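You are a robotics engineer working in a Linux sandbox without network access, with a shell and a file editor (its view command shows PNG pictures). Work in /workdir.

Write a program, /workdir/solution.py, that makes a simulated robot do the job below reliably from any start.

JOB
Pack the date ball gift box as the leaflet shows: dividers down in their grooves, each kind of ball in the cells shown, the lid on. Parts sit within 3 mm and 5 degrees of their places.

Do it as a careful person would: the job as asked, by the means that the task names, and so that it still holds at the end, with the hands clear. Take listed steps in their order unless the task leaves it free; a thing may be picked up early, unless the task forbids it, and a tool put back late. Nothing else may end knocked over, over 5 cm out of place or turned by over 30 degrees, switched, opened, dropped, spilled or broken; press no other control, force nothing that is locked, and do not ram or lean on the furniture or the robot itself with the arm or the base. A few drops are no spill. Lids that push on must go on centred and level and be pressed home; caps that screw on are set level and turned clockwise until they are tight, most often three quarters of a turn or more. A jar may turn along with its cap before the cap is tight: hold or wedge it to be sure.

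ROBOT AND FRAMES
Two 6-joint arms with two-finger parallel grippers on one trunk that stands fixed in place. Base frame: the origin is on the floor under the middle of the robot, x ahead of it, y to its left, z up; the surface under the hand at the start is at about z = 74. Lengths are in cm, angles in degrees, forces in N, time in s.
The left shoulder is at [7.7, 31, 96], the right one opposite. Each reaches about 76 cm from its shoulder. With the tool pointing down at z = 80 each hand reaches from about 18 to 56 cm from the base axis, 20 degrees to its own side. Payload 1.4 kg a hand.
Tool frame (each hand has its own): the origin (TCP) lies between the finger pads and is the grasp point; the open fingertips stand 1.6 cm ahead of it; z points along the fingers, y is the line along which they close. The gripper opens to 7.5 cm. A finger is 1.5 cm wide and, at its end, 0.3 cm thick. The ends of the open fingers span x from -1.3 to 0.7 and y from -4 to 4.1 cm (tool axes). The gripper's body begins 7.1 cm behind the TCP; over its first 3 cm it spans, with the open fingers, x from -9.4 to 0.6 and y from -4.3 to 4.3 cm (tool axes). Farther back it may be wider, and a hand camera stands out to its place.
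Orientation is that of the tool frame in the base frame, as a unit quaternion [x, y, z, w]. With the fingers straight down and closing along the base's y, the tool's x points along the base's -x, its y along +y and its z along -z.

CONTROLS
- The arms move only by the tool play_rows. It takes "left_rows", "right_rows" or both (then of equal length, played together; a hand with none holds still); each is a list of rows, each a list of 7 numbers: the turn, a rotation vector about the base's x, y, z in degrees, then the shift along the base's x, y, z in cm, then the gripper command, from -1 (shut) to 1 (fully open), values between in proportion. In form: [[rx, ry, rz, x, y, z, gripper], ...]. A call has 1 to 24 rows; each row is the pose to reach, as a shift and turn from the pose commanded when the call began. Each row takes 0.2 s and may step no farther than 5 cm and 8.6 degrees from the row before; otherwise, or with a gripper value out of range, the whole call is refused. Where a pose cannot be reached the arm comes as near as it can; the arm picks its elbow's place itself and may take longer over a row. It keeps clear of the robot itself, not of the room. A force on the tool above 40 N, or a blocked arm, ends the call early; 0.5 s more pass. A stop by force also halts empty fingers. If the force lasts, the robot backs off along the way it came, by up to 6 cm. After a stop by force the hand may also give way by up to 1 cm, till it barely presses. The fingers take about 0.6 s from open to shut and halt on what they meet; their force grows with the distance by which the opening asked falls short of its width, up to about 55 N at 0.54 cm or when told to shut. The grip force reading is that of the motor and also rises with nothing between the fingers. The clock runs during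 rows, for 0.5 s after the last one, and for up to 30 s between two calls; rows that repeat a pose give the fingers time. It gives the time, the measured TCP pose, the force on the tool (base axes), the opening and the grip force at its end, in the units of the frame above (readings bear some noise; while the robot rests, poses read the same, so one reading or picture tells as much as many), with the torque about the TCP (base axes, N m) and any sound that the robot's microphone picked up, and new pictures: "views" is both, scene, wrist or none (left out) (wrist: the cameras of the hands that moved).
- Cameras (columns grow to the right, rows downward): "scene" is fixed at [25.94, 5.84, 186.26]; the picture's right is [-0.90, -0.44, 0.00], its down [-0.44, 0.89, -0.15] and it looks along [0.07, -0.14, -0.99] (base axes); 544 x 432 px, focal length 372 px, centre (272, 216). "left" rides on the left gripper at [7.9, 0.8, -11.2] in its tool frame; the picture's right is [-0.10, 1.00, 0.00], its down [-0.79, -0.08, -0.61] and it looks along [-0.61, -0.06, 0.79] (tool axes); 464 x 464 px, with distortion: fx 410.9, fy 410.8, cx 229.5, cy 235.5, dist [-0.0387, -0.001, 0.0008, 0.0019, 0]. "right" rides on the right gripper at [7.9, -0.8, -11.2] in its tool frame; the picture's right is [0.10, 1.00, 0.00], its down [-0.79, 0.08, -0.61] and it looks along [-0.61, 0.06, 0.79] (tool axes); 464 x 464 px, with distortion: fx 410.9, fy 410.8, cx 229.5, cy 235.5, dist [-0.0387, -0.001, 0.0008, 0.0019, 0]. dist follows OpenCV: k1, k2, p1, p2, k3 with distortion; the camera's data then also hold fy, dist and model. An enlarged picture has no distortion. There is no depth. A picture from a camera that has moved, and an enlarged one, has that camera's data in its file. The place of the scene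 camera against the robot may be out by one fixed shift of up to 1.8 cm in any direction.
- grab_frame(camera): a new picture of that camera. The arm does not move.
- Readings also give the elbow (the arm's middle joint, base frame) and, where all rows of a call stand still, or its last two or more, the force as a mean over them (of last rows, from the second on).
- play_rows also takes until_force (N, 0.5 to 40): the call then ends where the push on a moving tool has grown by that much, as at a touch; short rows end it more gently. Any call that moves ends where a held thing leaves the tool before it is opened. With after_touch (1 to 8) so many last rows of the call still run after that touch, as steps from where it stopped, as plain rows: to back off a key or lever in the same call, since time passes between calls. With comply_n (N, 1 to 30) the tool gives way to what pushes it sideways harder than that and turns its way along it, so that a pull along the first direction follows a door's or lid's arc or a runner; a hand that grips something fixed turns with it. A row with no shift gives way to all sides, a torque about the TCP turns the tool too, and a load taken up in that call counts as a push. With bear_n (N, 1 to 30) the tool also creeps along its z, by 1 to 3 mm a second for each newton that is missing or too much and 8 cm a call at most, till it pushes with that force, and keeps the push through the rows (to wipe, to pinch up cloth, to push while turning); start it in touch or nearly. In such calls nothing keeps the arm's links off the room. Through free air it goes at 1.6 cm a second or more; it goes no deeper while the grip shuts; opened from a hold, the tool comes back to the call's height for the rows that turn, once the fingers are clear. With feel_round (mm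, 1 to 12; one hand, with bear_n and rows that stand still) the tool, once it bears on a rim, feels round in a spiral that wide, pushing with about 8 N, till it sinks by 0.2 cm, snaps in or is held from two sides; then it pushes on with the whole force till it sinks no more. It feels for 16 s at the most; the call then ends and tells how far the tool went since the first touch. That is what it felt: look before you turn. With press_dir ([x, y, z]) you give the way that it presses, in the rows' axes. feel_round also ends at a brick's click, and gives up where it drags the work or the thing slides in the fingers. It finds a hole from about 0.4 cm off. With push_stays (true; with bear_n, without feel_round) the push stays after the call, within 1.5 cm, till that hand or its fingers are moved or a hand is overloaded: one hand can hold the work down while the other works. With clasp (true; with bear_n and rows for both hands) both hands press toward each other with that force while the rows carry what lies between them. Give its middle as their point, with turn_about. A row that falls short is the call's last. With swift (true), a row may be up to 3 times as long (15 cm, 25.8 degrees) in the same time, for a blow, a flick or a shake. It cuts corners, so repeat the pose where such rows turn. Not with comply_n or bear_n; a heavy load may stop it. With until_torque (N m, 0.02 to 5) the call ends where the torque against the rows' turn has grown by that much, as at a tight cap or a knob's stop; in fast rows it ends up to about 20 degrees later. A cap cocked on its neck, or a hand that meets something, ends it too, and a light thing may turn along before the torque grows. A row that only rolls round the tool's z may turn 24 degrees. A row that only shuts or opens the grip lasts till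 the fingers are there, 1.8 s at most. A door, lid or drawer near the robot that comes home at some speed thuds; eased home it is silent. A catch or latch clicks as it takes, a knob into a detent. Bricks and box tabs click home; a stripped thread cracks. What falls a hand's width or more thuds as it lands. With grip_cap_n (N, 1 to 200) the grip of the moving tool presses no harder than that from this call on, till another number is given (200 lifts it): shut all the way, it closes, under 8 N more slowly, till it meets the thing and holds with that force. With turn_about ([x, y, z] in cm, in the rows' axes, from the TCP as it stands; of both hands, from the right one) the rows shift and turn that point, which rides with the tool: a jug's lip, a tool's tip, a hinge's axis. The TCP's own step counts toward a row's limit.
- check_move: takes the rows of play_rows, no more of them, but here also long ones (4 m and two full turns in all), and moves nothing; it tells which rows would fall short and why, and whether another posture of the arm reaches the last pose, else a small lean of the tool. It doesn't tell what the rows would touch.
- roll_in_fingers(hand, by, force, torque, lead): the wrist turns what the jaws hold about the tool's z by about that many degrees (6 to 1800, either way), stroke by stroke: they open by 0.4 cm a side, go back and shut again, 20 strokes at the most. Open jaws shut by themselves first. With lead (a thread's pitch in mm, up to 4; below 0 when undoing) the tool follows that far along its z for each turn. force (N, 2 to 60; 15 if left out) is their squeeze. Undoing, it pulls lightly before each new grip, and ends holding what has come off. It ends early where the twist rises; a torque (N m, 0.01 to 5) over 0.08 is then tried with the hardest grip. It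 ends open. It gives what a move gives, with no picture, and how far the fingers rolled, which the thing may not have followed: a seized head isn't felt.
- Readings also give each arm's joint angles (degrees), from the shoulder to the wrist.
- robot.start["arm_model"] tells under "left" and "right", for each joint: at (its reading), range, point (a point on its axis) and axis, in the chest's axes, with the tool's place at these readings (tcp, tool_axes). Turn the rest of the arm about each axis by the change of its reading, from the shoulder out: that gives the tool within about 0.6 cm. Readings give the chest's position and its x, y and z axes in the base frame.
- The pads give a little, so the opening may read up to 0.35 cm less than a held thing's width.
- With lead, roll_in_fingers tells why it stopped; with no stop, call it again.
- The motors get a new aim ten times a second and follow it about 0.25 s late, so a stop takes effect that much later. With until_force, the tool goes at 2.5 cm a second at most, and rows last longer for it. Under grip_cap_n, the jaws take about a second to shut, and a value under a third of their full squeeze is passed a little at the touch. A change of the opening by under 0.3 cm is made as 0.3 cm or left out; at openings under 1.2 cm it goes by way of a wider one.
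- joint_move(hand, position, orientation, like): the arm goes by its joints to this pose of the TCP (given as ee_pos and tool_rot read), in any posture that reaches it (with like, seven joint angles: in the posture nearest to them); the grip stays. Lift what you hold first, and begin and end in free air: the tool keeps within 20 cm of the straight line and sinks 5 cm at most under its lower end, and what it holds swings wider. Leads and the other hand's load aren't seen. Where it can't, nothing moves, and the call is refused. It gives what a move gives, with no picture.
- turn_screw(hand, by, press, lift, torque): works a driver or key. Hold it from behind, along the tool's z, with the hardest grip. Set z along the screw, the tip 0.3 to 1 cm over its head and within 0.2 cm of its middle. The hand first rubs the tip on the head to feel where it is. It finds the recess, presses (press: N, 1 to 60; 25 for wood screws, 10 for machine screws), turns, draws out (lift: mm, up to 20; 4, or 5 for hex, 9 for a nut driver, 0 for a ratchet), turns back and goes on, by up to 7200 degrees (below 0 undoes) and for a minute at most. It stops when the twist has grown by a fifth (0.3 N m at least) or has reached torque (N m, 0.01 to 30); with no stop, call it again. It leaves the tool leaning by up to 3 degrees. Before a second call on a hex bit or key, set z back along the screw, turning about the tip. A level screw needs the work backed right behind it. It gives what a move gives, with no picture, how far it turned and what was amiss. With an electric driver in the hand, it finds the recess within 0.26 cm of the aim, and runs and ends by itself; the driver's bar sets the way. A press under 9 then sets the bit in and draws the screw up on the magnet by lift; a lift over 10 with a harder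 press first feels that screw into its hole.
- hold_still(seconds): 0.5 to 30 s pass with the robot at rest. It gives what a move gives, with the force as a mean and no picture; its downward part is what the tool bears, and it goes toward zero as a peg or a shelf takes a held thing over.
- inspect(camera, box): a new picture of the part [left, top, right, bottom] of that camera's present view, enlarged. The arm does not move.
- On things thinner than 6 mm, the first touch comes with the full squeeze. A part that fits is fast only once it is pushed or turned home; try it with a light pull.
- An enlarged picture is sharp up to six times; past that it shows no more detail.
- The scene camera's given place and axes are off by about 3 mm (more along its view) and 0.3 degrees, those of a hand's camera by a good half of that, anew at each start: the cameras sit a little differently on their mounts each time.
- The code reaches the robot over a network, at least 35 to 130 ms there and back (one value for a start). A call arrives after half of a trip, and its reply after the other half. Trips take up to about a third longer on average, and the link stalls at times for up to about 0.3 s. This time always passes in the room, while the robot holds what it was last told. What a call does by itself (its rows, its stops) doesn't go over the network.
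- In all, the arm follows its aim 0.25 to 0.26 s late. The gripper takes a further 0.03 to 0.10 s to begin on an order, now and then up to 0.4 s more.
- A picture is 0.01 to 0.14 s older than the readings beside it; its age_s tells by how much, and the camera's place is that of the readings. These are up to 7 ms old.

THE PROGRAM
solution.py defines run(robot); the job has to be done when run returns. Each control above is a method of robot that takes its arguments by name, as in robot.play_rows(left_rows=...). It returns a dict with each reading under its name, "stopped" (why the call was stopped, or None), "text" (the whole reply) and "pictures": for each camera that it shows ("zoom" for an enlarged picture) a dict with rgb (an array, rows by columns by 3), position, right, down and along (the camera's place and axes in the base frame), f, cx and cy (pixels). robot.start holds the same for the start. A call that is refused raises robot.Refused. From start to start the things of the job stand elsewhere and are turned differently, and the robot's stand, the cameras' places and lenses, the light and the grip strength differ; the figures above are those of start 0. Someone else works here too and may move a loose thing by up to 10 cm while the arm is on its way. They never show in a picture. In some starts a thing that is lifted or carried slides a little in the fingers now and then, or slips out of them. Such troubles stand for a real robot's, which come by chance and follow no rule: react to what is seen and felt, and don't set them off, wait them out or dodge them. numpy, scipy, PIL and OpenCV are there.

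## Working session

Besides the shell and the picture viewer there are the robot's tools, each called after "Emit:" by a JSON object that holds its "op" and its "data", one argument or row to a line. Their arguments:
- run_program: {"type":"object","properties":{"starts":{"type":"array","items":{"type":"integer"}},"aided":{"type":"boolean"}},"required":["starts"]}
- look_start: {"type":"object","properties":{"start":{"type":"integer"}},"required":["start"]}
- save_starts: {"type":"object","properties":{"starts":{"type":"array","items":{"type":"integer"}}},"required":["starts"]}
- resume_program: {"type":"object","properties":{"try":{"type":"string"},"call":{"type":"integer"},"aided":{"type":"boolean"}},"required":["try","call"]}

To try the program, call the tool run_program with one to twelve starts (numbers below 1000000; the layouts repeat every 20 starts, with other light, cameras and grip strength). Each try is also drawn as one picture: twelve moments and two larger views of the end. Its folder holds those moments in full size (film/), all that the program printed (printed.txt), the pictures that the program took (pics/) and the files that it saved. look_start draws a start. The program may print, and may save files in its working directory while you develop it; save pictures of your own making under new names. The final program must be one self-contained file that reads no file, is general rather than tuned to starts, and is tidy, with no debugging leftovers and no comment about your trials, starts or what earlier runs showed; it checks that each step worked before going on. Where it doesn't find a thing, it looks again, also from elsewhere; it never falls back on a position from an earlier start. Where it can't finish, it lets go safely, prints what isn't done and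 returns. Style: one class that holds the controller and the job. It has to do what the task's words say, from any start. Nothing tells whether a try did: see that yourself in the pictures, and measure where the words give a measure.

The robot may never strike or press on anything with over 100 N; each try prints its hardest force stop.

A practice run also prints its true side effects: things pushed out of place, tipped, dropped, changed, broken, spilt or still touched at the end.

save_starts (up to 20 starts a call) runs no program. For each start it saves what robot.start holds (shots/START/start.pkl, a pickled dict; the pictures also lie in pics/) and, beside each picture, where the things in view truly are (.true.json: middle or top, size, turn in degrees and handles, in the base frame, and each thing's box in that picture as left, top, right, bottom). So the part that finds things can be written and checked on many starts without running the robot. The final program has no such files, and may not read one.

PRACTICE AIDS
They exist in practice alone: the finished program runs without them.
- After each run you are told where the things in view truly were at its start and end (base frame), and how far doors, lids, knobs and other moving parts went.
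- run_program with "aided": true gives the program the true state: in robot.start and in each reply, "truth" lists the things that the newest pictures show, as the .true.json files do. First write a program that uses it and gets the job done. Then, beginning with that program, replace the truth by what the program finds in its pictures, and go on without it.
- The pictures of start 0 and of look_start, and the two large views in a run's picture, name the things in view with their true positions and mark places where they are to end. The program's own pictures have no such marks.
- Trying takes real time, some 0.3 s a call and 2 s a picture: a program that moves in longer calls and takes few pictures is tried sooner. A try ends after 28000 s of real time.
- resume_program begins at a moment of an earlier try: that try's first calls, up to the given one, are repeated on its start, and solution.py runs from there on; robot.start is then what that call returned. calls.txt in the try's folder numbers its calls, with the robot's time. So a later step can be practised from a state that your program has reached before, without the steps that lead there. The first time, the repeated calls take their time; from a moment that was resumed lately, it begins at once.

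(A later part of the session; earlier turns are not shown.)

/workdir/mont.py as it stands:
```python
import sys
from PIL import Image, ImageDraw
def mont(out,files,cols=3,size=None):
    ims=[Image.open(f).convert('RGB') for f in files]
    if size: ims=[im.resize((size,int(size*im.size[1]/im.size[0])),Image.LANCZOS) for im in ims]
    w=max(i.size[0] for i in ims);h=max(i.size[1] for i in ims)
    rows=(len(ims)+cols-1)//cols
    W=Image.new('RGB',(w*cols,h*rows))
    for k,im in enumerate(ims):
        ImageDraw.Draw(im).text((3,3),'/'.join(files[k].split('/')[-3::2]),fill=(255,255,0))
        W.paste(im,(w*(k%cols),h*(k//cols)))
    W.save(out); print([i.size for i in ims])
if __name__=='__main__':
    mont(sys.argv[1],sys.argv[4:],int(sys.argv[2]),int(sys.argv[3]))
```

Emit:
{"op": "run_program", "data": {
  "starts": [700,701,702,703,704,705,707,709,713,716,718,719]
}}

```text
start 700: the program ran to its end; ended at 1294 s after 758 calls; force stops 0; side effects: none; picture: runs/061_start700/film.png
truly, at the start (base frame, cm): wooden gift box middle [42.3, -14.3, 75.5], turned -84.0 degrees; long divider middle [42.2, -37.5, 76.3], turned -4.0 degrees; short divider middle [42.0, -40.6, 76.3], turned -4.0 degrees; short divider middle [41.7, -43.7, 76.3], turned -4.0 degrees; short divider middle [41.5, -46.8, 76.3], turned -4.0 degrees; short divider middle [41.3, -49.9, 76.3], turned -4.0 degrees; short divider middle [41.0, -53.0, 76.3], turned -4.0 degrees; coconut ball middle [54.0, 23.8, 76.0], turned -134.0 degrees; plain date ball middle [57.1, 18.1, 76.0], turned 174.0 degrees; sesame ball middle [35.6, 21.6, 76.0], turned -72.0 degrees; pistachio ball middle [42.1, 21.1, 76.0], turned -6.0 degrees; coconut ball middle [54.9,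 29.7, 75.6], turned 33.0 degrees; plain date ball middle [40.9, 29.7, 75.6], turned 136.0 degrees; sesame ball middle [35.6, 15.4, 76.0], turned 110.0 degrees; pistachio ball middle [42.3, 15.7, 76.0], turned -67.0 degrees; coconut ball middle [42.5, 10.2, 76.0], turned -76.0 degrees
truly, at the end (base frame, cm): wooden gift box middle [41.6, -14.4, 75.5], turned -84.0 degrees; long divider middle [41.5, -14.4, 75.9], turned 96.0 degrees; short divider middle [42.5, -23.6, 75.9], turned 6.0 degrees; short divider middle [42.0, -19.0, 75.9], turned 6.0 degrees; short divider middle [41.5, -14.4, 75.9], turned 6.0 degrees; short divider middle [41.1, -9.9, 75.9], turned 6.0 degrees; short divider middle [40.6, -5.3, 75.9], turned 6.0 degrees; coconut ball middle [39.0, -12.3, 76.4], turned -119.0 degrees; plain date ball middle [39.5, -16.9, 76.4], turned 89.0 degrees; sesame ball middle [40.0, -21.6, 76.4], turned -117.0 degrees; pistachio ball middle [40.4, -26.1, 76.4], turned -73.0 degrees; coconut ball middle [44.4, -21.1, 76.4], turned 20.0 degrees; plain date ball middle [44.9, -25.8, 76.4], turned 101.0 degrees; sesame ball middle [38.1, -3.1, 76.4], turned 92.0 degrees; pistachio ball middle [44.1, -16.6, 76.4], turned -97.0 degrees; coconut ball middle [42.7, -2.7, 76.4], turned -89.0 degrees

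start 701: the program ran to its end; ended at 1462 s after 868 calls; force stops 0; side effects: none; picture: runs/061_start701/film.png
truly, at the start (base frame, cm): wooden gift box middle [32.6, -3.3, 75.5], turned -93.0 degrees; long divider middle [33.5, -26.8, 76.3], turned 10.0 degrees; short divider middle [34.0, -29.9, 76.3], turned 10.0 degrees; short divider middle [34.5, -33.0, 76.3], turned 10.0 degrees; short divider middle [35.1, -36.0, 76.3], turned 10.0 degrees; short divider middle [35.6, -39.1, 76.3], turned 10.0 degrees; short divider middle [36.1, -42.1, 76.3], turned 10.0 degrees; coconut ball middle [38.2, 31.3, 76.0], turned 96.0 degrees; plain date ball middle [43.6, 31.7, 76.0], turned 48.0 degrees; pistachio ball middle [32.1, 31.1, 76.0], turned -6.0 degrees; coconut ball middle [38.4, 25.6, 76.0], turned -127.0 degrees; plain date ball middle [43.9, 25.2, 76.0], turned 87.0 degrees; pistachio ball middle [23.9, 30.8, 76.0], turned 11.0 degrees; coconut ball middle [40.8, 39.6, 75.6], turned -179.0 degrees; plain date ball middle [44.3, 19.2, 76.0], turned -83.0 degrees; sesame ball middle [33.4, 39.7, 75.6], turned 2.0 degrees
truly, at the end (base frame, cm): wooden gift box middle [31.7, -4.2, 75.5], turned -92.0 degrees; long divider middle [31.7, -4.2, 75.9], turned 88.0 degrees; short divider middle [31.4, -13.4, 75.9], turned -2.0 degrees; short divider middle [31.6, -8.7, 75.9], turned -2.0 degrees; short divider middle [31.7, -4.1, 75.9], turned -2.0 degrees; short divider middle [31.8, 0.5, 75.9], turned -2.0 degrees; short divider middle [32.0, 5.1, 75.9], turned -2.0 degrees; coconut ball middle [33.8, -11.1, 76.4], turned 39.0 degrees; plain date ball middle [29.4, -6.4, 76.4], turned -11.0 degrees; sesame ball middle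 [29.2, -10.8, 76.4], turned 58.0 degrees; pistachio ball middle [33.9, -6.6, 76.4], turned -31.0 degrees; coconut ball middle [34.5, 7.3, 76.4], turned -156.0 degrees; plain date ball middle [34.2, 2.7, 76.4], turned 52.0 degrees; sesame ball middle [34.1, -1.8, 76.4], turned 136.0 degrees; pistachio ball middle [29.6, 2.9, 76.4], turned -43.0 degrees; coconut ball middle [29.5, -1.7, 76.4], turned 66.0 degrees

start 702: the program ran to its end; ended at 1048 s after 655 calls; force stops 0; side effects: none; picture: runs/061_start702/film.png
truly, at the start (base frame, cm): wooden gift box middle [38.0, 0.7, 75.5], turned -94.0 degrees; long divider middle [43.4, -20.3, 76.3], turned -5.0 degrees; short divider middle [43.2, -23.4, 76.3], turned -5.0 degrees; short divider middle [42.9, -26.5, 76.3], turned -5.0 degrees; short divider middle [42.6, -29.6, 76.3], turned -5.0 degrees; short divider middle [42.4, -32.6, 76.3], turned -5.0 degrees; short divider middle [42.1, -35.7, 76.3], turned -5.0 degrees; coconut ball middle [50.5, 31.6, 76.0], turned 30.0 degrees; plain date ball middle [44.1, 44.8, 75.6], turned -95.0 degrees; sesame ball middle [35.6, 44.9, 75.6], turned 163.0 degrees; pistachio ball middle [36.9, 38.8, 76.0], turned -106.0 degrees; coconut ball middle [48.4, 37.2, 76.0], turned 90.0 degrees; plain date ball middle [28.7, 38.2, 76.0], turned 141.0 degrees; sesame ball middle [30.6, 30.4, 76.0], turned 110.0 degrees; pistachio ball middle [37.3, 30.7, 76.0], turned -67.0 degrees; coconut ball middle [43.3, 24.4, 76.0], turned -8.0 degrees
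truly, at the end (base frame, cm): wooden gift box middle [37.4, 0.1, 75.5], turned -93.0 degrees; long divider middle [37.4, 0.1, 75.9], turned 87.0 degrees; short divider middle [36.8, -9.1, 75.9], turned -3.0 degrees; short divider middle [37.1, -4.5, 75.9], turned -3.0 degrees; short divider middle [37.4, 0.1, 75.9], turned -3.0 degrees; short divider middle [37.6, 4.7, 75.9], turned -3.0 degrees; short divider middle [37.9, 9.3, 75.9], turned -3.0 degrees; coconut ball middle [39.3, -7.0, 76.4], turned -16.0 degrees; plain date ball middle [39.0, -11.6, 76.4], turned 164.0 degrees; sesame ball middle [34.8, -6.7, 76.4], turned 69.0 degrees; pistachio ball middle [34.4, -11.2, 76.4], turned 123.0 degrees; coconut ball middle [35.1, 2.7, 76.4], turned 24.0 degrees; plain date ball middle [35.0, -2.1, 76.4], turned 60.0 degrees; sesame ball middle [35.7, 11.8, 76.4], turned 78.0 degrees; pistachio ball middle [35.6, 7.1, 76.4], turned -105.0 degrees; coconut ball middle [40.4, 11.5, 76.4], turned -19.0 degrees

start 703: the program ran to its end; ended at 1251 s after 769 calls; force stops 0; side effects: none; picture: runs/061_start703/film.png
truly, at the start (base frame, cm): wooden gift box middle [43.1, -8.7, 75.5], turned -93.0 degrees; long divider middle [40.8, -32.7, 76.3], turned 8.0 degrees; short divider middle [41.2, -35.8, 76.3], turned 8.0 degrees; short divider middle [41.6, -38.8, 76.3], turned 8.0 degrees; short divider middle [42.1, -41.9, 76.3], turned 8.0 degrees; short divider middle [42.5, -45.0, 76.3], turned 8.0 degrees; short divider middle [42.9, -48.1, 76.3], turned 8.0 degrees; coconut ball middle [48.2, 26.3, 76.0], turned 96.0 degrees; plain date ball middle [55.3, 27.5, 76.0], turned 76.0 degrees; sesame ball middle [35.6, 26.6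, 76.0], turned -72.0 degrees; pistachio ball middle [52.2, 14.7, 76.0], turned 150.0 degrees; coconut ball middle [42.1, 34.1, 75.6], turned 12.0 degrees; plain date ball middle [43.2, 27.8, 76.0], turned -93.0 degrees; sesame ball middle [35.6, 20.4, 76.0], turned 110.0 degrees; pistachio ball middle [52.8, 33.9, 75.6], turned -124.0 degrees; coconut ball middle [36.0, 34.3, 75.6], turned 107.0 degrees
truly, at the end (base frame, cm): wooden gift box middle [42.2, -9.0, 75.5], turned -93.0 degrees; long divider middle [42.2, -9.0, 75.9], turned 88.0 degrees; short divider middle [41.8, -18.2, 75.9], turned -2.0 degrees; short divider middle [41.9, -13.6, 75.9], turned -2.0 degrees; short divider middle [42.1, -9.1, 75.9], turned -3.0 degrees; short divider middle [42.3, -4.5, 75.9], turned -3.0 degrees; short divider middle [42.6, 0.2, 75.9], turned -3.0 degrees; coconut ball middle [44.9, 2.4, 76.4], turned 64.0 degrees; plain date ball middle [39.7, -11.2, 76.4], turned 56.0 degrees; sesame ball middle [39.6, -15.8, 76.4], turned -76.0 degrees; pistachio ball middle [40.3, -2.1, 76.4], turned 126.0 degrees; coconut ball middle [39.9, -6.8, 76.4], turned -107.0 degrees; plain date ball middle [44.2, -20.6, 76.4], turned -100.0 degrees; sesame ball middle [40.4, 2.5, 76.4], turned 87.0 degrees; pistachio ball middle [39.3, -20.5, 76.4], turned 119.0 degrees; coconut ball middle [44.1, -16.2, 76.4], turned 1.0 degrees

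start 704: the program ran to its end; ended at 1555 s after 944 calls; force stops 0; side effects: none; picture: runs/061_start704/film.png
truly, at the start (base frame, cm): wooden gift box middle [41.4, -9.7, 75.5], turned -87.0 degrees; long divider middle [42.7, -30.7, 76.3], turned -4.0 degrees; short divider middle [42.5, -33.8, 76.3], turned -4.0 degrees; short divider middle [42.3, -36.9, 76.3], turned -4.0 degrees; short divider middle [42.1, -39.9, 76.3], turned -4.0 degrees; short divider middle [41.9, -43.0, 76.3], turned -4.0 degrees; short divider middle [41.7, -46.1, 76.3], turned -4.0 degrees; coconut ball middle [50.7, 28.2, 76.0], turned -124.0 degrees; plain date ball middle [57.2, 28.0, 76.0], turned -46.0 degrees; sesame ball middle [40.7, 20.6, 76.0], turned -128.0 degrees; pistachio ball middle [56.6, 34.5, 75.6], turned -108.0 degrees; coconut ball middle [48.4, 20.6, 76.0], turned -127.0 degrees; plain date ball middle [56.5, 19.2, 76.0], turned 1.0 degrees; sesame ball middle [40.9, 33.1, 75.7], turned -126.0 degrees; pistachio ball middle [33.3, 34.5, 75.6], turned 10.0 degrees; coconut ball middle [48.3, 14.4, 76.0], turned -8.0 degrees
truly, at the end (base frame, cm): wooden gift box middle [40.8, -10.2, 75.5], turned -87.0 degrees; long divider middle [40.8, -10.2, 75.9], turned 93.0 degrees; short divider middle [41.2, -19.3, 75.9], turned 3.0 degrees; short divider middle [41.0, -14.7, 75.9], turned 3.0 degrees; short divider middle [40.8, -10.2, 75.9], turned 3.0 degrees; short divider middle [40.6, -5.5, 75.9], turned 3.0 degrees; short divider middle [40.4, -1.0, 75.9], turned 3.0 degrees; coconut ball middle [38.5, -8.1, 76.4], turned -113.0 degrees; plain date ball middle [43.5, -21.6, 76.4], turned -81.0 degrees; sesame ball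 middle [42.9, -7.9, 76.4], turned -170.0 degrees; pistachio ball middle [38.9, -21.8, 76.5], turned 117.0 degrees; coconut ball middle [42.4, 1.4, 76.4], turned -154.0 degrees; plain date ball middle [38.6, -12.5, 76.4], turned -54.0 degrees; sesame ball middle [39.0, -17.3, 76.4], turned -98.0 degrees; pistachio ball middle [38.2, -3.5, 76.4], turned -88.0 degrees; coconut ball middle [43.3, -16.9, 76.4], turned -10.0 degrees

start 705: the program ran to its end; ended at 1296 s after 773 calls; force stops 0; side effects: none; picture: runs/061_start705/film.png
truly, at the start (base frame, cm): wooden gift box middle [39.8, -4.9, 75.5], turned -90.0 degrees; long divider middle [42.1, -26.6, 76.3], turned -5.0 degrees; short divider middle [41.9, -29.7, 76.3], turned -5.0 degrees; short divider middle [41.6, -32.8, 76.3], turned -5.0 degrees; short divider middle [41.4, -35.8, 76.3], turned -5.0 degrees; short divider middle [41.1, -38.9, 76.3], turned -5.0 degrees; short divider middle [40.9, -42.0, 76.3], turned -5.0 degrees; coconut ball middle [41.7, 30.0, 76.0], turned 62.0 degrees; plain date ball middle [48.6, 31.7, 76.0], turned 48.0 degrees; sesame ball middle [34.2, 31.0, 76.0], turned 29.0 degrees; coconut ball middle [42.1, 38.1, 75.6], turned 83.0 degrees; plain date ball middle [48.9, 25.2, 76.0], turned 88.0 degrees; sesame ball middle [30.6, 25.4, 76.0], turned 110.0 degrees; pistachio ball middle [33.1, 39.1, 75.6], turned 152.0 degrees; coconut ball middle [43.3, 23.4, 76.0], turned 150.0 degrees; plain date ball middle [49.3, 19.2, 76.0], turned -83.0 degrees
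truly, at the end (base frame, cm): wooden gift box middle [39.1, -5.5, 75.5], turned -89.0 degrees; long divider middle [39.0, -5.5, 75.9], turned 91.0 degrees; short divider middle [39.1, -14.7, 75.9], turned 1.0 degrees; short divider middle [39.1, -10.1, 75.9], turned 1.0 degrees; short divider middle [39.0, -5.5, 75.9], turned 1.0 degrees; short divider middle [39.0, -0.8, 75.9], turned 1.0 degrees; short divider middle [39.0, 3.7, 75.9], turned 1.0 degrees; coconut ball middle [41.3, -12.3, 76.4], turned 10.0 degrees; plain date ball middle [36.7, -7.9, 76.4], turned -7.0 degrees; sesame ball middle [41.3, -3.1, 76.4], turned -17.0 degrees; pistachio ball middle [36.9, -17.1, 76.4], turned -83.0 degrees; coconut ball middle [36.8, -3.2, 76.4], turned -53.0 degrees; plain date ball middle [41.3, 1.4, 76.4], turned 53.0 degrees; sesame ball middle [36.7, -12.4, 76.4], turned 110.0 degrees; pistachio ball middle [36.6, 1.5, 76.4], turned 45.0 degrees; coconut ball middle [41.2, 6.0, 76.4], turned 124.0 degrees

start 707: the program ran to its end; ended at 1214 s after 770 calls; force stops 0; side effects: none; picture: runs/061_start707/film.png
truly, at the start (base frame, cm): wooden gift box middle [37.7, 1.3, 75.5], turned -86.0 degrees; long divider middle [42.3, -22.6, 76.3], turned 10.0 degrees; short divider middle [42.8, -25.6, 76.3], turned 10.0 degrees; short divider middle [43.4, -28.7, 76.3], turned 10.0 degrees; short divider middle [43.9, -31.7, 76.3], turned 10.0 degrees; short divider middle [44.4, -34.8, 76.3], turned 10.0 degrees; short divider middle [45.0, -37.8, 76.3], turned 10.0 degrees; coconut ball middle [52.2, 44.9, 75.6], turned 164.0 degrees; plain date ball middle [52.0, 36.6, 76.0], turned -164.0 degrees; sesame ball middle [30.6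, 36.6, 76.0], turned -72.0 degrees; pistachio ball middle [28.6, 44.3, 75.6], turned 144.0 degrees; coconut ball middle [37.4, 35.2, 76.0], turned 139.0 degrees; plain date ball middle [48.9, 30.2, 76.0], turned 88.0 degrees; sesame ball middle [38.1, 43.1, 75.6], turned -72.0 degrees; pistachio ball middle [30.9, 29.5, 76.0], turned -156.0 degrees; coconut ball middle [43.3, 24.4, 76.0], turned -8.0 degrees
truly, at the end (base frame, cm): wooden gift box middle [37.0, 0.6, 75.5], turned -85.0 degrees; long divider middle [37.0, 0.6, 75.9], turned 95.0 degrees; short divider middle [37.7, -8.6, 75.9], turned 5.0 degrees; short divider middle [37.4, -4.0, 75.9], turned 5.0 degrees; short divider middle [37.0, 0.6, 75.9], turned 5.0 degrees; short divider middle [36.7, 5.2, 75.9], turned 5.0 degrees; short divider middle [36.3, 9.7, 75.9], turned 5.0 degrees; coconut ball middle [34.5, 2.8, 76.4], turned 71.0 degrees; plain date ball middle [34.9, -1.8, 76.4], turned -176.0 degrees; sesame ball middle [39.2, 3.0, 76.4], turned -144.0 degrees; pistachio ball middle [35.6, -11.0, 76.4], turned 22.0 degrees; coconut ball middle [39.8, -6.1, 76.4], turned 81.0 degrees; plain date ball middle [38.7, 7.7, 76.4], turned 55.0 degrees; sesame ball middle [35.3, -6.4, 76.4], turned 152.0 degrees; pistachio ball middle [34.2, 7.3, 76.4], turned 167.0 degrees; coconut ball middle [38.5, 12.2, 76.4], turned -26.0 degrees

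start 709: the program ran to its end; ended at 1169 s after 720 calls; force stops 0; side effects: none; picture: runs/061_start709/film.png
truly, at the start (base frame, cm): wooden gift box middle [34.0, -9.5, 75.5], turned -99.0 degrees; long divider middle [33.8, -32.5, 76.3], turned -7.0 degrees; short divider middle [33.5, -35.6, 76.3], turned -7.0 degrees; short divider middle [33.1, -38.7, 76.3], turned -7.0 degrees; short divider middle [32.8, -41.8, 76.3], turned -7.0 degrees; short divider middle [32.4, -44.8, 76.3], turned -7.0 degrees; short divider middle [32.1, -47.9, 76.3], turned -7.0 degrees; coconut ball middle [35.7, 34.4, 75.6], turned -103.0 degrees; plain date ball middle [46.8, 28.1, 76.0], turned -19.0 degrees; sesame ball middle [23.8, 29.8, 76.0], turned 19.0 degrees; pistachio ball middle [29.5, 26.7, 76.0], turned 139.0 degrees; coconut ball middle [36.1, 27.0, 76.0], turned 102.0 degrees; plain date ball middle [43.9, 20.2, 76.0], turned 87.0 degrees; sesame ball middle [25.6, 20.4, 76.0], turned 110.0 degrees; pistachio ball middle [32.3, 20.7, 76.0], turned -67.0 degrees; coconut ball middle [38.4, 20.2, 76.0], turned 12.0 degrees
truly, at the end (base frame, cm): wooden gift box middle [33.4, -10.1, 75.5], turned -99.0 degrees; long divider middle [33.4, -10.1, 75.9], turned 81.0 degrees; short divider middle [32.0, -19.1, 75.9], turned -9.0 degrees; short divider middle [32.7, -14.6, 75.9], turned -9.0 degrees; short divider middle [33.4, -10.1, 75.9], turned -9.0 degrees; short divider middle [34.1, -5.5, 75.9], turned -9.0 degrees; short divider middle [34.8, -0.9, 75.9], turned -9.0 degrees; coconut ball middle [31.4, -7.3, 76.4], turned 145.0 degrees; plain date ball middle [30.7, -11.9, 76.4], turned -50.0 degrees; sesame ball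 middle [30.1, -16.6, 76.4], turned -126.0 degrees; pistachio ball middle [29.3, -21.0, 76.4], turned 143.0 degrees; coconut ball middle [34.5, -17.2, 76.4], turned 89.0 degrees; plain date ball middle [33.7, -21.7, 76.4], turned 39.0 degrees; sesame ball middle [32.7, 1.6, 76.4], turned 132.0 degrees; pistachio ball middle [32.2, -2.9, 76.4], turned -103.0 degrees; coconut ball middle [37.4, 0.8, 76.4], turned -17.0 degrees

start 713: the program ran to its end; ended at 1002 s after 643 calls; force stops 0; side effects: none; picture: runs/061_start713/film.png
truly, at the start (base frame, cm): wooden gift box middle [42.1, -1.3, 75.5], turned -90.0 degrees; long divider middle [44.8, -21.2, 76.3], turned 4.0 degrees; short divider middle [45.0, -24.3, 76.3], turned 4.0 degrees; short divider middle [45.2, -27.4, 76.3], turned 4.0 degrees; short divider middle [45.4, -30.5, 76.3], turned 4.0 degrees; short divider middle [45.5, -33.6, 76.3], turned 4.0 degrees; short divider middle [45.7, -36.7, 76.3], turned 4.0 degrees; coconut ball middle [51.2, 35.6, 76.0], turned 100.0 degrees; plain date ball middle [57.0, 36.5, 76.0], turned 84.0 degrees; sesame ball middle [39.4, 44.9, 75.6], turned -13.0 degrees; pistachio ball middle [42.1, 36.1, 76.0], turned -6.0 degrees; coconut ball middle [44.9, 43.6, 75.6], turned -76.0 degrees; plain date ball middle [53.0, 43.1, 75.7], turned -18.0 degrees; sesame ball middle [34.5, 28.1, 76.0], turned 38.0 degrees; pistachio ball middle [43.7, 31.1, 76.0], turned 8.0 degrees; coconut ball middle [48.3, 24.4, 76.0], turned -8.0 degrees
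truly, at the end (base frame, cm): wooden gift box middle [41.1, -2.0, 75.5], turned -90.0 degrees; long divider middle [41.1, -2.0, 75.9], turned 90.0 degrees; short divider middle [41.1, -11.2, 75.9], turned 0.0 degrees; short divider middle [41.1, -6.6, 75.9], turned 0.0 degrees; short divider middle [41.1, -2.0, 75.9], turned 0.0 degrees; short divider middle [41.1, 2.6, 75.9], turned 0.0 degrees; short divider middle [41.1, 7.3, 75.9], turned 0.0 degrees; coconut ball middle [43.5, -8.9, 76.4], turned 51.0 degrees; plain date ball middle [43.5, -13.5, 76.4], turned 72.0 degrees; sesame ball middle [38.8, 9.5, 76.4], turned -84.0 degrees; pistachio ball middle [38.8, -13.5, 76.4], turned -65.0 degrees; coconut ball middle [38.9, 0.4, 76.4], turned 146.0 degrees; plain date ball middle [38.8, -4.2, 76.4], turned -158.0 degrees; sesame ball middle [43.2, 0.4, 76.4], turned 3.0 degrees; pistachio ball middle [43.4, -4.3, 76.4], turned -36.0 degrees; coconut ball middle [43.3, 9.7, 76.4], turned 5.0 degrees
A move of the right arm was cut short: stopped in row 4 (right hand): the held thing left the tool; the commanded pose is now the measured one

start 716: the program ran to its end; ended at 1502 s after 901 calls; force stops 0; side effects: none; picture: runs/061_start716/film.png
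truly, at the start (base frame, cm): wooden gift box middle [45.9, -14.5, 75.5], turned -93.0 degrees; long divider middle [42.2, -35.1, 76.3], turned 1.0 degrees; short divider middle [42.2, -38.2, 76.3], turned 1.0 degrees; short divider middle [42.2, -41.3, 76.3], turned 1.0 degrees; short divider middle [42.3, -44.4, 76.3], turned 1.0 degrees; short divider middle [42.3, -47.5, 76.3], turned 1.0 degrees; short divider middle [42.4, -50.6, 76.3], turned 1.0 degrees; coconut ball middle [55.3, 29.0, 75.6], turned 172.0 degrees; plain date ball middle [41.7, 28.8, 75.6], turned 68.0 degrees; sesame ball middle [36.4, 19.1, 76.0], turned 125.0 degrees; pistachio ball middle [54.7, 21.3, 76.0], turned 61.0 degrees; coconut ball middle [47.0, 29.8, 75.6], turned -89.0 degrees; plain date ball middle [49.0, 14.9, 76.0], turned -28.0 degrees; sesame ball middle [32.7, 29.9, 75.6], turned -169.0 degrees; pistachio ball middle [43.3, 22.0, 76.0], turned -127.0 degrees; coconut ball middle [48.3, 9.4, 76.0], turned -8.0 degrees
truly, at the end (base frame, cm): wooden gift box middle [44.9, -14.8, 75.5], turned -93.0 degrees; long divider middle [44.9, -14.8, 75.9], turned 87.0 degrees; short divider middle [44.4, -24.0, 75.9], turned -3.0 degrees; short divider middle [44.7, -19.3, 75.9], turned -3.0 degrees; short divider middle [44.9, -14.7, 75.9], turned -3.0 degrees; short divider middle [45.1, -10.2, 75.9], turned -3.0 degrees; short divider middle [45.3, -5.6, 75.9], turned -3.0 degrees; coconut ball middle [42.6, -12.4, 76.4], turned -161.0 degrees; plain date ball middle [42.4, -17.1, 76.4], turned -164.0 degrees; sesame ball middle [43.1, -3.3, 76.4], turned 100.0 degrees; pistachio ball middle [42.7, -7.7, 76.4], turned 22.0 degrees; coconut ball middle [47.0, -21.7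, 76.4], turned 135.0 degrees; plain date ball middle [46.7, -26.3, 76.4], turned -95.0 degrees; sesame ball middle [42.2, -21.6, 76.4], turned 162.0 degrees; pistachio ball middle [42.1, -26.2, 76.4], turned -168.0 degrees; coconut ball middle [47.6, -3.3, 76.4], turned -21.0 degrees

start 718: the program ran to its end; ended at 1359 s after 848 calls; force stops 0; side effects: none; picture: runs/061_start718/film.png
truly, at the start (base frame, cm): wooden gift box middle [36.7, -14.6, 75.5], turned -90.0 degrees; long divider middle [34.3, -37.5, 76.3], turned -7.0 degrees; short divider middle [33.9, -40.5, 76.3], turned -7.0 degrees; short divider middle [33.6, -43.6, 76.3], turned -7.0 degrees; short divider middle [33.2, -46.7, 76.3], turned -7.0 degrees; short divider middle [32.8, -49.8, 76.3], turned -7.0 degrees; short divider middle [32.4, -52.8, 76.3], turned -7.0 degrees; coconut ball middle [38.7, 15.3, 76.0], turned -113.0 degrees; plain date ball middle [45.6, 18.2, 76.0], turned 107.0 degrees; sesame ball middle [37.7, 23.8, 76.0], turned -52.0 degrees; pistachio ball middle [23.9, 23.1, 76.0], turned -8.0 degrees; coconut ball middle [27.6, 29.9, 75.6], turned 125.0 degrees; plain date ball middle [45.6, 29.6, 75.6], turned -54.0 degrees; sesame ball middle [25.6, 15.4, 76.0], turned 110.0 degrees; pistachio ball middle [32.3, 15.7, 76.0], turned -67.0 degrees; coconut ball middle [38.3, 9.4, 76.0], turned -8.0 degrees
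truly, at the end (base frame, cm): wooden gift box middle [35.6, -14.9, 75.5], turned -90.0 degrees; long divider middle [35.6, -14.9, 75.9], turned 90.0 degrees; short divider middle [35.6, -24.1, 75.9], turned 1.0 degrees; short divider middle [35.6, -19.5, 75.9], turned 1.0 degrees; short divider middle [35.5, -14.9, 75.9], turned 0.0 degrees; short divider middle [35.5, -10.3, 75.9], turned 0.0 degrees; short divider middle [35.5, -5.7, 75.9], turned 0.0 degrees; coconut ball middle [37.9, -21.8, 76.4], turned -153.0 degrees; plain date ball middle [37.8, -26.4, 76.4], turned -15.0 degrees; sesame ball middle [33.2, -21.8, 76.4], turned -29.0 degrees; pistachio ball middle [33.3, -26.2, 76.4], turned -64.0 degrees; coconut ball middle [33.3, -12.6, 76.4], turned 11.0 degrees; plain date ball middle [33.1, -17.1, 76.4], turned -53.0 degrees; sesame ball middle [33.2, -3.4, 76.4], turned 142.0 degrees; pistachio ball middle [33.2, -7.9, 76.4], turned -77.0 degrees; coconut ball middle [37.8, -3.3, 76.4], turned -21.0 degrees

start 719: the program ran to its end; ended at 3563 s after 1801 calls; force stops 0; side effects: none; picture: runs/061_start719/film.png
truly, at the start (base frame, cm): wooden gift box middle [31.5, 6.9, 75.5], turned -83.0 degrees; long divider middle [35.4, -16.5, 76.3], turned 0.0 degrees; short divider middle [35.4, -19.6, 76.3], turned 0.0 degrees; short divider middle [35.3, -22.7, 76.3], turned 0.0 degrees; short divider middle [35.3, -25.8, 76.3], turned 0.0 degrees; short divider middle [35.3, -28.9, 76.3], turned 0.0 degrees; short divider middle [35.3, -32.0, 76.3], turned 0.0 degrees; coconut ball middle [38.2, 41.3, 76.0], turned 96.0 degrees; plain date ball middle [47.0, 37.4, 76.0], turned 170.0 degrees; sesame ball middle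 [25.6, 41.6, 76.0], turned -72.0 degrees; pistachio ball middle [32.2, 49.9, 75.6], turned 68.0 degrees; coconut ball middle [43.3, 44.7, 76.0], turned -95.0 degrees; plain date ball middle [37.9, 49.7, 75.6], turned 98.0 degrees; sesame ball middle [25.6, 35.4, 76.0], turned 110.0 degrees; pistachio ball middle [32.3, 35.7, 76.0], turned -67.0 degrees; coconut ball middle [38.9, 32.4, 76.0], turned 106.0 degrees
truly, at the end (base frame, cm): wooden gift box middle [30.9, 5.9, 75.5], turned -82.0 degrees; long divider middle [30.9, 5.9, 75.9], turned 98.0 degrees; short divider middle [32.2, -3.2, 75.9], turned 8.0 degrees; short divider middle [31.5, 1.3, 75.9], turned 8.0 degrees; short divider middle [30.9, 5.9, 75.9], turned 8.0 degrees; short divider middle [30.3, 10.4, 75.9], turned 8.0 degrees; short divider middle [29.6, 15.0, 75.9], turned 8.0 degrees; coconut ball middle [34.3, -0.7, 76.5], turned 33.0 degrees; plain date ball middle [28.1, 8.1, 76.4], turned 138.0 degrees; sesame ball middle [32.7, 8.6, 76.4], turned -148.0 degrees; pistachio ball middle [29.5, -1.0, 76.5], turned -72.0 degrees; coconut ball middle [29.1, 11.3, 78.3], turned 42.0 degrees; plain date ball middle [34.9, -5.3, 76.4], turned -4.0 degrees; sesame ball middle [28.2, 35.4, 76.0], turned 37.0 degrees; pistachio ball middle [26.9, 12.8, 76.4], turned -125.0 degrees; coconut ball middle [32.2, 17.3, 76.4], turned 72.0 degrees
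A move of the right arm was cut short: stopped in row 7 (right hand): the held thing left the tool; the commanded pose is now the measured one
Stopped: not all balls could be found and taken. Not done: the near row of balls, checking the balls, the lid.
```

```bash
cd /workdir; cat > an62.py <<'EOF'
import re,sys
s=open('an56.py').read()
R={
700:"41.6 -14.4 -84|41.5 -14.4 96;42.5 -23.6 6;42.0 -19.0 6;41.5 -14.4 6;41.1 -9.9 6;40.6 -5.3 6|0 39.0 -12.3;1 39.5 -16.9;2 40.0 -21.6;3 40.4 -26.1;0 44.4 -21.1;1 44.9 -25.8;2 38.1 -3.1;3 44.1 -16.6;0 42.7 -2.7",
701:"31.7 -4.2 -92|31.7 -4.2 88;31.4 -13.4 0;31.6 -8.7 0;31.7 -4.1 0;31.8 0.5 0;32.0 5.1 0|0 33.8 -11.1;1 29.4 -6.4;2 29.2 -10.8;3 33.9 -6.6;0 34.5 7.3;1 34.2 2.7;2 34.1 -1.8;3 29.6 2.9;0 29.5 -1.7",
702:"37.4 0.1 -93|37.4 0.1 87;36.8 -9.1 0;37.1 -4.5 0;37.4 0.1 0;37.6 4.7 0;37.9 9.3 0|0 39.3 -7.0;1 39.0 -11.6;2 34.8 -6.7;3 34.4 -11.2;0 35.1 2.7;1 35.0 -2.1;2 35.7 11.8;3 35.6 7.1;0 40.4 11.5",
703:"42.2 -9.0 -93|42.2 -9.0 88;41.8 -18.2 0;41.9 -13.6 0;42.1 -9.1 0;42.3 -4.5 0;42.6 0.2 0|0 44.9 2.4;1 39.7 -11.2;2 39.6 -15.8;3 40.3 -2.1;0 39.9 -6.8;1 44.2 -20.6;2 40.4 2.5;3 39.3 -20.5;0 44.1 -16.2",
704:"40.8 -10.2 -87|40.8 -10.2 93;41.2 -19.3 0;41.0 -14.7 0;40.8 -10.2 0;40.6 -5.5 0;40.4 -1.0 0|0 38.5 -8.1;1 43.5 -21.6;2 42.9 -7.9;3 38.9 -21.8;0 42.4 1.4;1 38.6 -12.5;2 39.0 -17.3;3 38.2 -3.5;0 43.3 -16.9",
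705:"39.1 -5.5 -89|39.0 -5.5 91;39.1 -14.7 0;39.1 -10.1 0;39.0 -5.5 0;39.0 -0.8 0;39.0 3.7 0|0 41.3 -12.3;1 36.7 -7.9;2 41.3 -3.1;3 36.9 -17.1;0 36.8 -3.2;1 41.3 1.4;2 36.7 -12.4;3 36.6 1.5;0 41.2 6.0",
707:"37.0 0.6 -85|37.0 0.6 95;37.7 -8.6 0;37.4 -4.0 0;37.0 0.6 0;36.7 5.2 0;36.3 9.7 0|0 34.5 2.8;1 34.9 -1.8;2 39.2 3.0;3 35.6 -11.0;0 39.8 -6.1;1 38.7 7.7;2 35.3 -6.4;3 34.2 7.3;0 38.5 12.2",
709:"33.4 -10.1 -99|33.4 -10.1 81;32.0 -19.1 0;32.7 -14.6 0;33.4 -10.1 0;34.1 -5.5 0;34.8 -0.9 0|0 31.4 -7.3;1 30.7 -11.9;2 30.1 -16.6;3 29.3 -21.0;0 34.5 -17.2;1 33.7 -21.7;2 32.7 1.6;3 32.2 -2.9;0 37.4 0.8",
713:"41.1 -2.0 -90|41.1 -2.0 90;41.1 -11.2 0;41.1 -6.6 0;41.1 -2.0 0;41.1 2.6 0;41.1 7.3 0|0 43.5 -8.9;1 43.5 -13.5;2 38.8 9.5;3 38.8 -13.5;0 38.9 0.4;1 38.8 -4.2;2 43.2 0.4;3 43.4 -4.3;0 43.3 9.7",
716:"44.9 -14.8 -93|44.9 -14.8 87;44.4 -24.0 0;44.7 -19.3 0;44.9 -14.7 0;45.1 -10.2 0;45.3 -5.6 0|0 42.6 -12.4;1 42.4 -17.1;2 43.1 -3.3;3 42.7 -7.7;0 47.0 -21.7;1 46.7 -26.3;2 42.2 -21.6;3 42.1 -26.2;0 47.6 -3.3",
718:"35.6 -14.9 -90|35.6 -14.9 90;35.6 -24.1 0;35.6 -19.5 0;35.5 -14.9 0;35.5 -10.3 0;35.5 -5.7 0|0 37.9 -21.8;1 37.8 -26.4;2 33.2 -21.8;3 33.3 -26.2;0 33.3 -12.6;1 33.1 -17.1;2 33.2 -3.4;3 33.2 -7.9;0 37.8 -3.3",
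719:"30.9 5.9 -82|30.9 5.9 98;32.2 -3.2 0;31.5 1.3 0;30.9 5.9 0;30.3 10.4 0;29.6 15.0 0|0 34.3 -0.7;1 28.1 8.1;2 32.7 8.6;3 29.5 -1.0;0 29.1 11.3;1 34.9 -5.3;3 26.9 12.8;0 32.2 17.3",
}
exec(s[s.index('KEY='):], {'np':__import__('numpy'),'R':R})
EOF
python3 an62.py; ls runs/061_start719 runs/061_start719/film; ls runs/061_start719/pics | wc -l
```

```text
700 div max 0.10 kinds ok True 8:0.08 9:0.05 10:0.08 11:0.03 4:0.14 5:0.20 6:0.13 3:0.12 0:0.07
701 div max 0.11 kinds ok True 4:0.01 9:0.07 10:0.17 3:0.09 0:0.15 1:0.02 2:0.12 7:0.08 8:0.08
702 div max 0.07 kinds ok True 4:0.09 5:0.09 10:0.14 11:0.05 8:0.20 9:0.07 6:0.10 7:0.12 0:0.08
703 div max 0.14 kinds ok True 0:0.07 9:0.06 10:0.05 7:0.15 8:0.18 5:0.25 6:0.07 11:0.10 4:0.19
704 div max 0.10 kinds ok True 8:0.17 5:0.11 2:0.17 11:0.12 0:0.20 9:0.06 10:0.25 7:0.14 4:0.11
705 div max 0.12 kinds ok True 4:0.11 9:0.11 2:0.08 11:0.13 8:0.07 1:0.03 10:0.09 7:0.14 0:0.07
707 div max 0.07 kinds ok True 8:0.11 9:0.08 2:0.09 11:0.06 4:0.04 1:0.10 10:0.09 7:0.01 0:0.07
709 div max 0.11 kinds ok True 8:0.15 9:0.11 10:0.08 11:0.11 4:0.13 5:0.24 6:0.19 7:0.03 0:0.16
713 div max 0.10 kinds ok True 4:0.10 5:0.10 6:0.01 11:0.01 8:0.13 9:0.09 2:0.22 3:0.01 0:0.21
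716 div max 0.10 kinds ok True 8:0.10 9:0.16 6:0.13 7:0.23 4:0.16 5:0.10 10:0.07 11:0.08 0:0.16
718 div max 0.10 kinds ok True 4:0.02 5:0.13 10:0.10 11:0.22 8:0.06 9:0.21 6:0.02 7:0.12 0:0.09
719 div max 0.07 kinds ok False 4:0.18 8:0.33 2:0.20 10:0.28 7:1.81 5:0.17 7:0.86 0:0.69
107 0.14305295897304027 4 5 1.8098523500381667
runs/061_start719:
calls.txt
film
film.png
pics
printed.txt
solution.py

runs/061_start719/film:
00_0s.png
01_80s.png
02_167s.png
03_326s.png
04_625s.png
05_868s.png
06_1197s.png
07_1646s.png
08_2249s.png
09_2630s.png
10_3069s.png
11_3563s.png
1370
```

View /workdir/runs/061_start719/film.png

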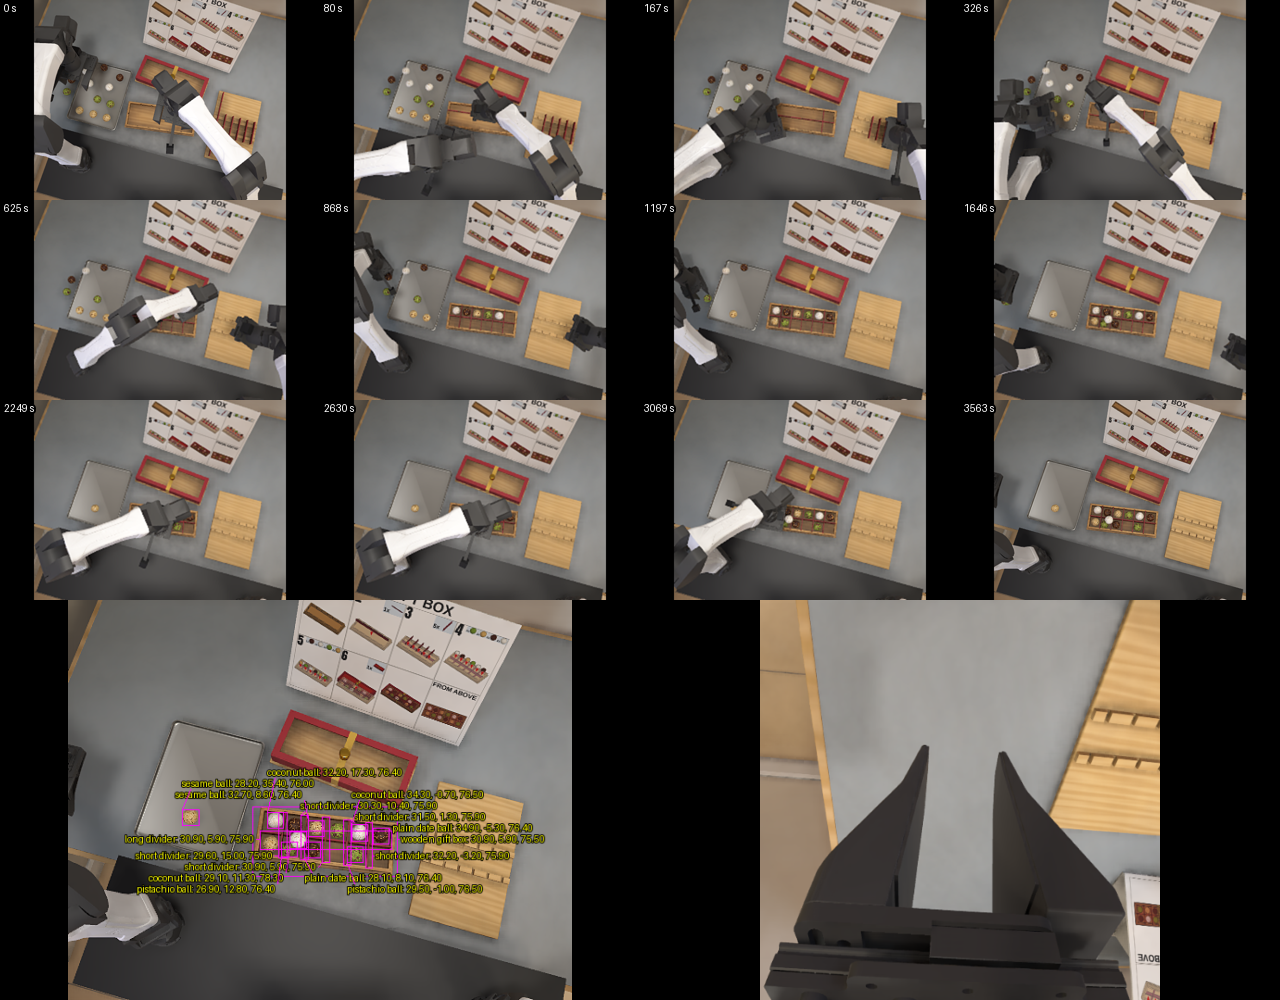

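```bash
cd /workdir && awk '$2>1150 && $2<1700' runs/061_start719/calls.txt | awk '{printf "%s:%s:%s ", $1,int($2),substr($4,1,1)}' | fold -w 200; echo; ls runs/061_start719/pics | grep png | sort -n | awk -F_ '$1>700 && $1<1150' | tr '\n' ' ' | sed 's/.png//g'
```

```text
677:1151:p 678:1156:p 679:1156:g 680:1157:g 681:1157:i 682:1160:p 683:1160:g 684:1160:i 685:1163:p 686:1165:p 687:1165:g 688:1167:g 689:1167:i 690:1168:p 691:1171:p 692:1171:g 693:1171:i 694:1173:p 69
5:1175:p 696:1175:g 697:1175:i 698:1180:p 699:1186:p 700:1187:p 701:1189:p 702:1190:p 703:1192:p 704:1197:p 705:1200:p 706:1201:g 707:1203:p 708:1203:g 709:1205:p 710:1205:g 711:1208:p 712:1210:p 713:
1215:p 714:1217:p 715:1221:p 716:1222:g 717:1223:g 718:1223:i 719:1225:p 720:1226:g 721:1226:i 722:1228:p 723:1230:p 724:1233:p 725:1234:p 726:1236:p 727:1238:p 728:1240:p 729:1241:p 730:1244:p 731:12
44:g 732:1244:i 733:1246:p 734:1248:p 735:1249:p 736:1252:p 737:1253:p 738:1255:p 739:1257:p 740:1259:p 741:1259:g 742:1259:i 743:1262:p 744:1263:p 745:1265:p 746:1266:g 747:1266:i 748:1268:p 749:1274
:p 750:1274:p 751:1278:p 752:1283:p 753:1283:g 754:1285:g 755:1286:i 756:1287:p 757:1289:p 758:1291:p 759:1293:p 760:1294:p 761:1297:p 762:1298:p 763:1301:p 764:1302:p 765:1304:p 766:1306:p 767:1308:p
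 768:1308:g 769:1308:i 770:1311:p 771:1313:p 772:1314:p 773:1316:p 774:1317:g 775:1317:i 776:1323:p 777:1325:p 778:1330:p 779:1330:g 780:1335:p 781:1335:g 782:1340:p 783:1344:p 784:1344:g 785:1346:p 7
86:1347:g 787:1349:p 788:1349:g 789:1351:p 790:1353:p 791:1358:p 792:1363:p 793:1363:g 794:1369:p 795:1371:p 796:1376:p 797:1376:g 798:1382:p 799:1384:p 800:1389:p 801:1394:p 802:1394:g 803:1395:g 804
:1395:i 805:1398:p 806:1399:p 807:1402:p 808:1402:g 809:1402:i 810:1404:p 811:1406:p 812:1406:g 813:1406:i 814:1409:p 815:1410:p 816:1412:p 817:1412:g 818:1413:i 819:1415:p 820:1420:p 821:1421:p 822:1
426:p 823:1430:p 824:1431:g 825:1431:g 826:1432:i 827:1434:p 828:1436:p 829:1438:p 830:1438:g 831:1438:i 832:1441:p 833:1443:p 834:1445:p 835:1447:p 836:1447:g 837:1447:i 838:1453:p 839:1455:p 840:146
0:p 841:1460:g 842:1465:p 843:1465:g 844:1468:p 845:1468:g 846:1472:p 847:1472:g 848:1475:p 849:1476:g 850:1480:p 851:1480:g 852:1484:p 853:1484:g 854:1488:p 855:1488:g 856:1495:p 857:1499:p 858:1500:
g 859:1502:p 860:1504:p 861:1510:p 862:1510:g 863:1515:p 864:1515:g 865:1518:p 866:1519:g 867:1522:p 868:1522:g 869:1526:p 870:1526:g 871:1530:p 872:1530:g 873:1534:p 874:1534:g 875:1538:p 876:1538:g 
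877:1542:p 878:1543:g 879:1547:p 880:1547:g 881:1552:p 882:1552:g 883:1556:p 884:1556:g 885:1557:g 886:1559:p 887:1564:p 888:1570:p 889:1571:p 890:1576:p 891:1576:g 892:1577:g 893:1577:i 894:1579:p 89
5:1581:p 896:1581:g 897:1581:i 898:1584:p 899:1586:p 900:1588:p 901:1590:p 902:1592:p 903:1600:p 904:1601:p 905:1607:p 906:1609:p 907:1610:g 908:1612:p 909:1612:g 910:1614:p 911:1614:g 912:1615:p 913:
1618:p 914:1618:g 915:1619:p 916:1622:p 917:1622:g 918:1624:p 919:1626:p 920:1632:p 921:1634:p 922:1638:p 923:1638:g 924:1645:p 925:1647:p 926:1652:p 927:1652:g 928:1659:p 929:1660:p 930:1665:p 931:16
66:p 932:1672:p 933:1672:g 934:1673:g 935:1673:i 936:1675:p 937:1677:p 938:1679:p 939:1679:g 940:1679:i 941:1682:p 942:1683:p 943:1686:p 944:1686:g 945:1686:i 946:1688:p 947:1693:p 948:1695:p 949:1699
:p 
701_left 702_zoom 706_right 713_right 714_left 715_zoom 719_right 725_right 726_left 727_zoom 732_right 738_right 739_left 740_zoom 742_left 743_zoom 746_right 747_left 748_zoom 751_left 752_zoom 755_left 756_zoom 766_left 768_left 770_left 776_right 777_left 778_zoom 780_left 781_zoom 791_left 792_zoom 801_left 802_zoom 807_left 808_zoom 814_left 815_right 816_zoom 829_right 830_zoom 835_right 836_zoom 841_left 843_left 846_left 848_left 850_left 855_right 859_right 864_right 865_left 866_zoom 871_left 872_zoom 875_left 876_zoom 880_left 881_zoom 887_left 888_right 889_zoom 893_right 894_zoom 899_right 900_zoom 904_left 906_left 908_left 910_left 912_left 915_left 917_left 919_left 922_left 926_left 928_left 930_left 932_left 934_left 936_left 938_left 940_left 942_left 944_left 946_left 948_left 949_left 956_left 957_right 958_zoom 961_right 962_zoom 972_left 974_left 976_left 979_left 982_left 988_right 993_right 999_right 1000_left 1001_zoom 1005_left 1006_zoom 1010_left 1011_zoom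 1017_left 1018_right 1019_zoom 1023_right 1024_zoom 1029_right 1030_zoom 1035_left 1037_left 1039_left 1041_left 1043_left 1045_left 1047_left 1049_left 1051_left 1053_left 1055_left 1057_left 1058_left 1064_left 1065_right 1066_zoom 1068_right 1069_zoom 1080_left 1082_left 1084_left 1089_right 1093_right 1098_right 1099_left 1100_zoom 1105_left 1106_zoom 1110_left 1111_zoom 1113_left 1117_left 1120_left 1122_left 1124_left 1126_left 1128_left 1130_left 1132_left 1134_left 1136_left 1138_left 1140_left 1141_left 1147_left 
```

```bash
cd /workdir && d=runs/061_start719/pics; python3 mont.py v/m.png 5 320 $(for n in 752_zoom 756_zoom 776_right 777_left 778_zoom 807_left 808_zoom 814_left 815_right 816_zoom 835_right 836_zoom 841_left 843_left 846_left 855_right 859_right 864_right 865_left 866_zoom; do echo $d/$n.png; done)
```

```text
[(320, 320), (320, 320), (320, 320), (320, 320), (320, 320), (320, 320), (320, 320), (320, 320), (320, 320), (320, 320), (320, 320), (320, 320), (320, 320), (320, 320), (320, 320), (320, 320), (320, 320), (320, 320), (320, 320), (320, 320)]
```

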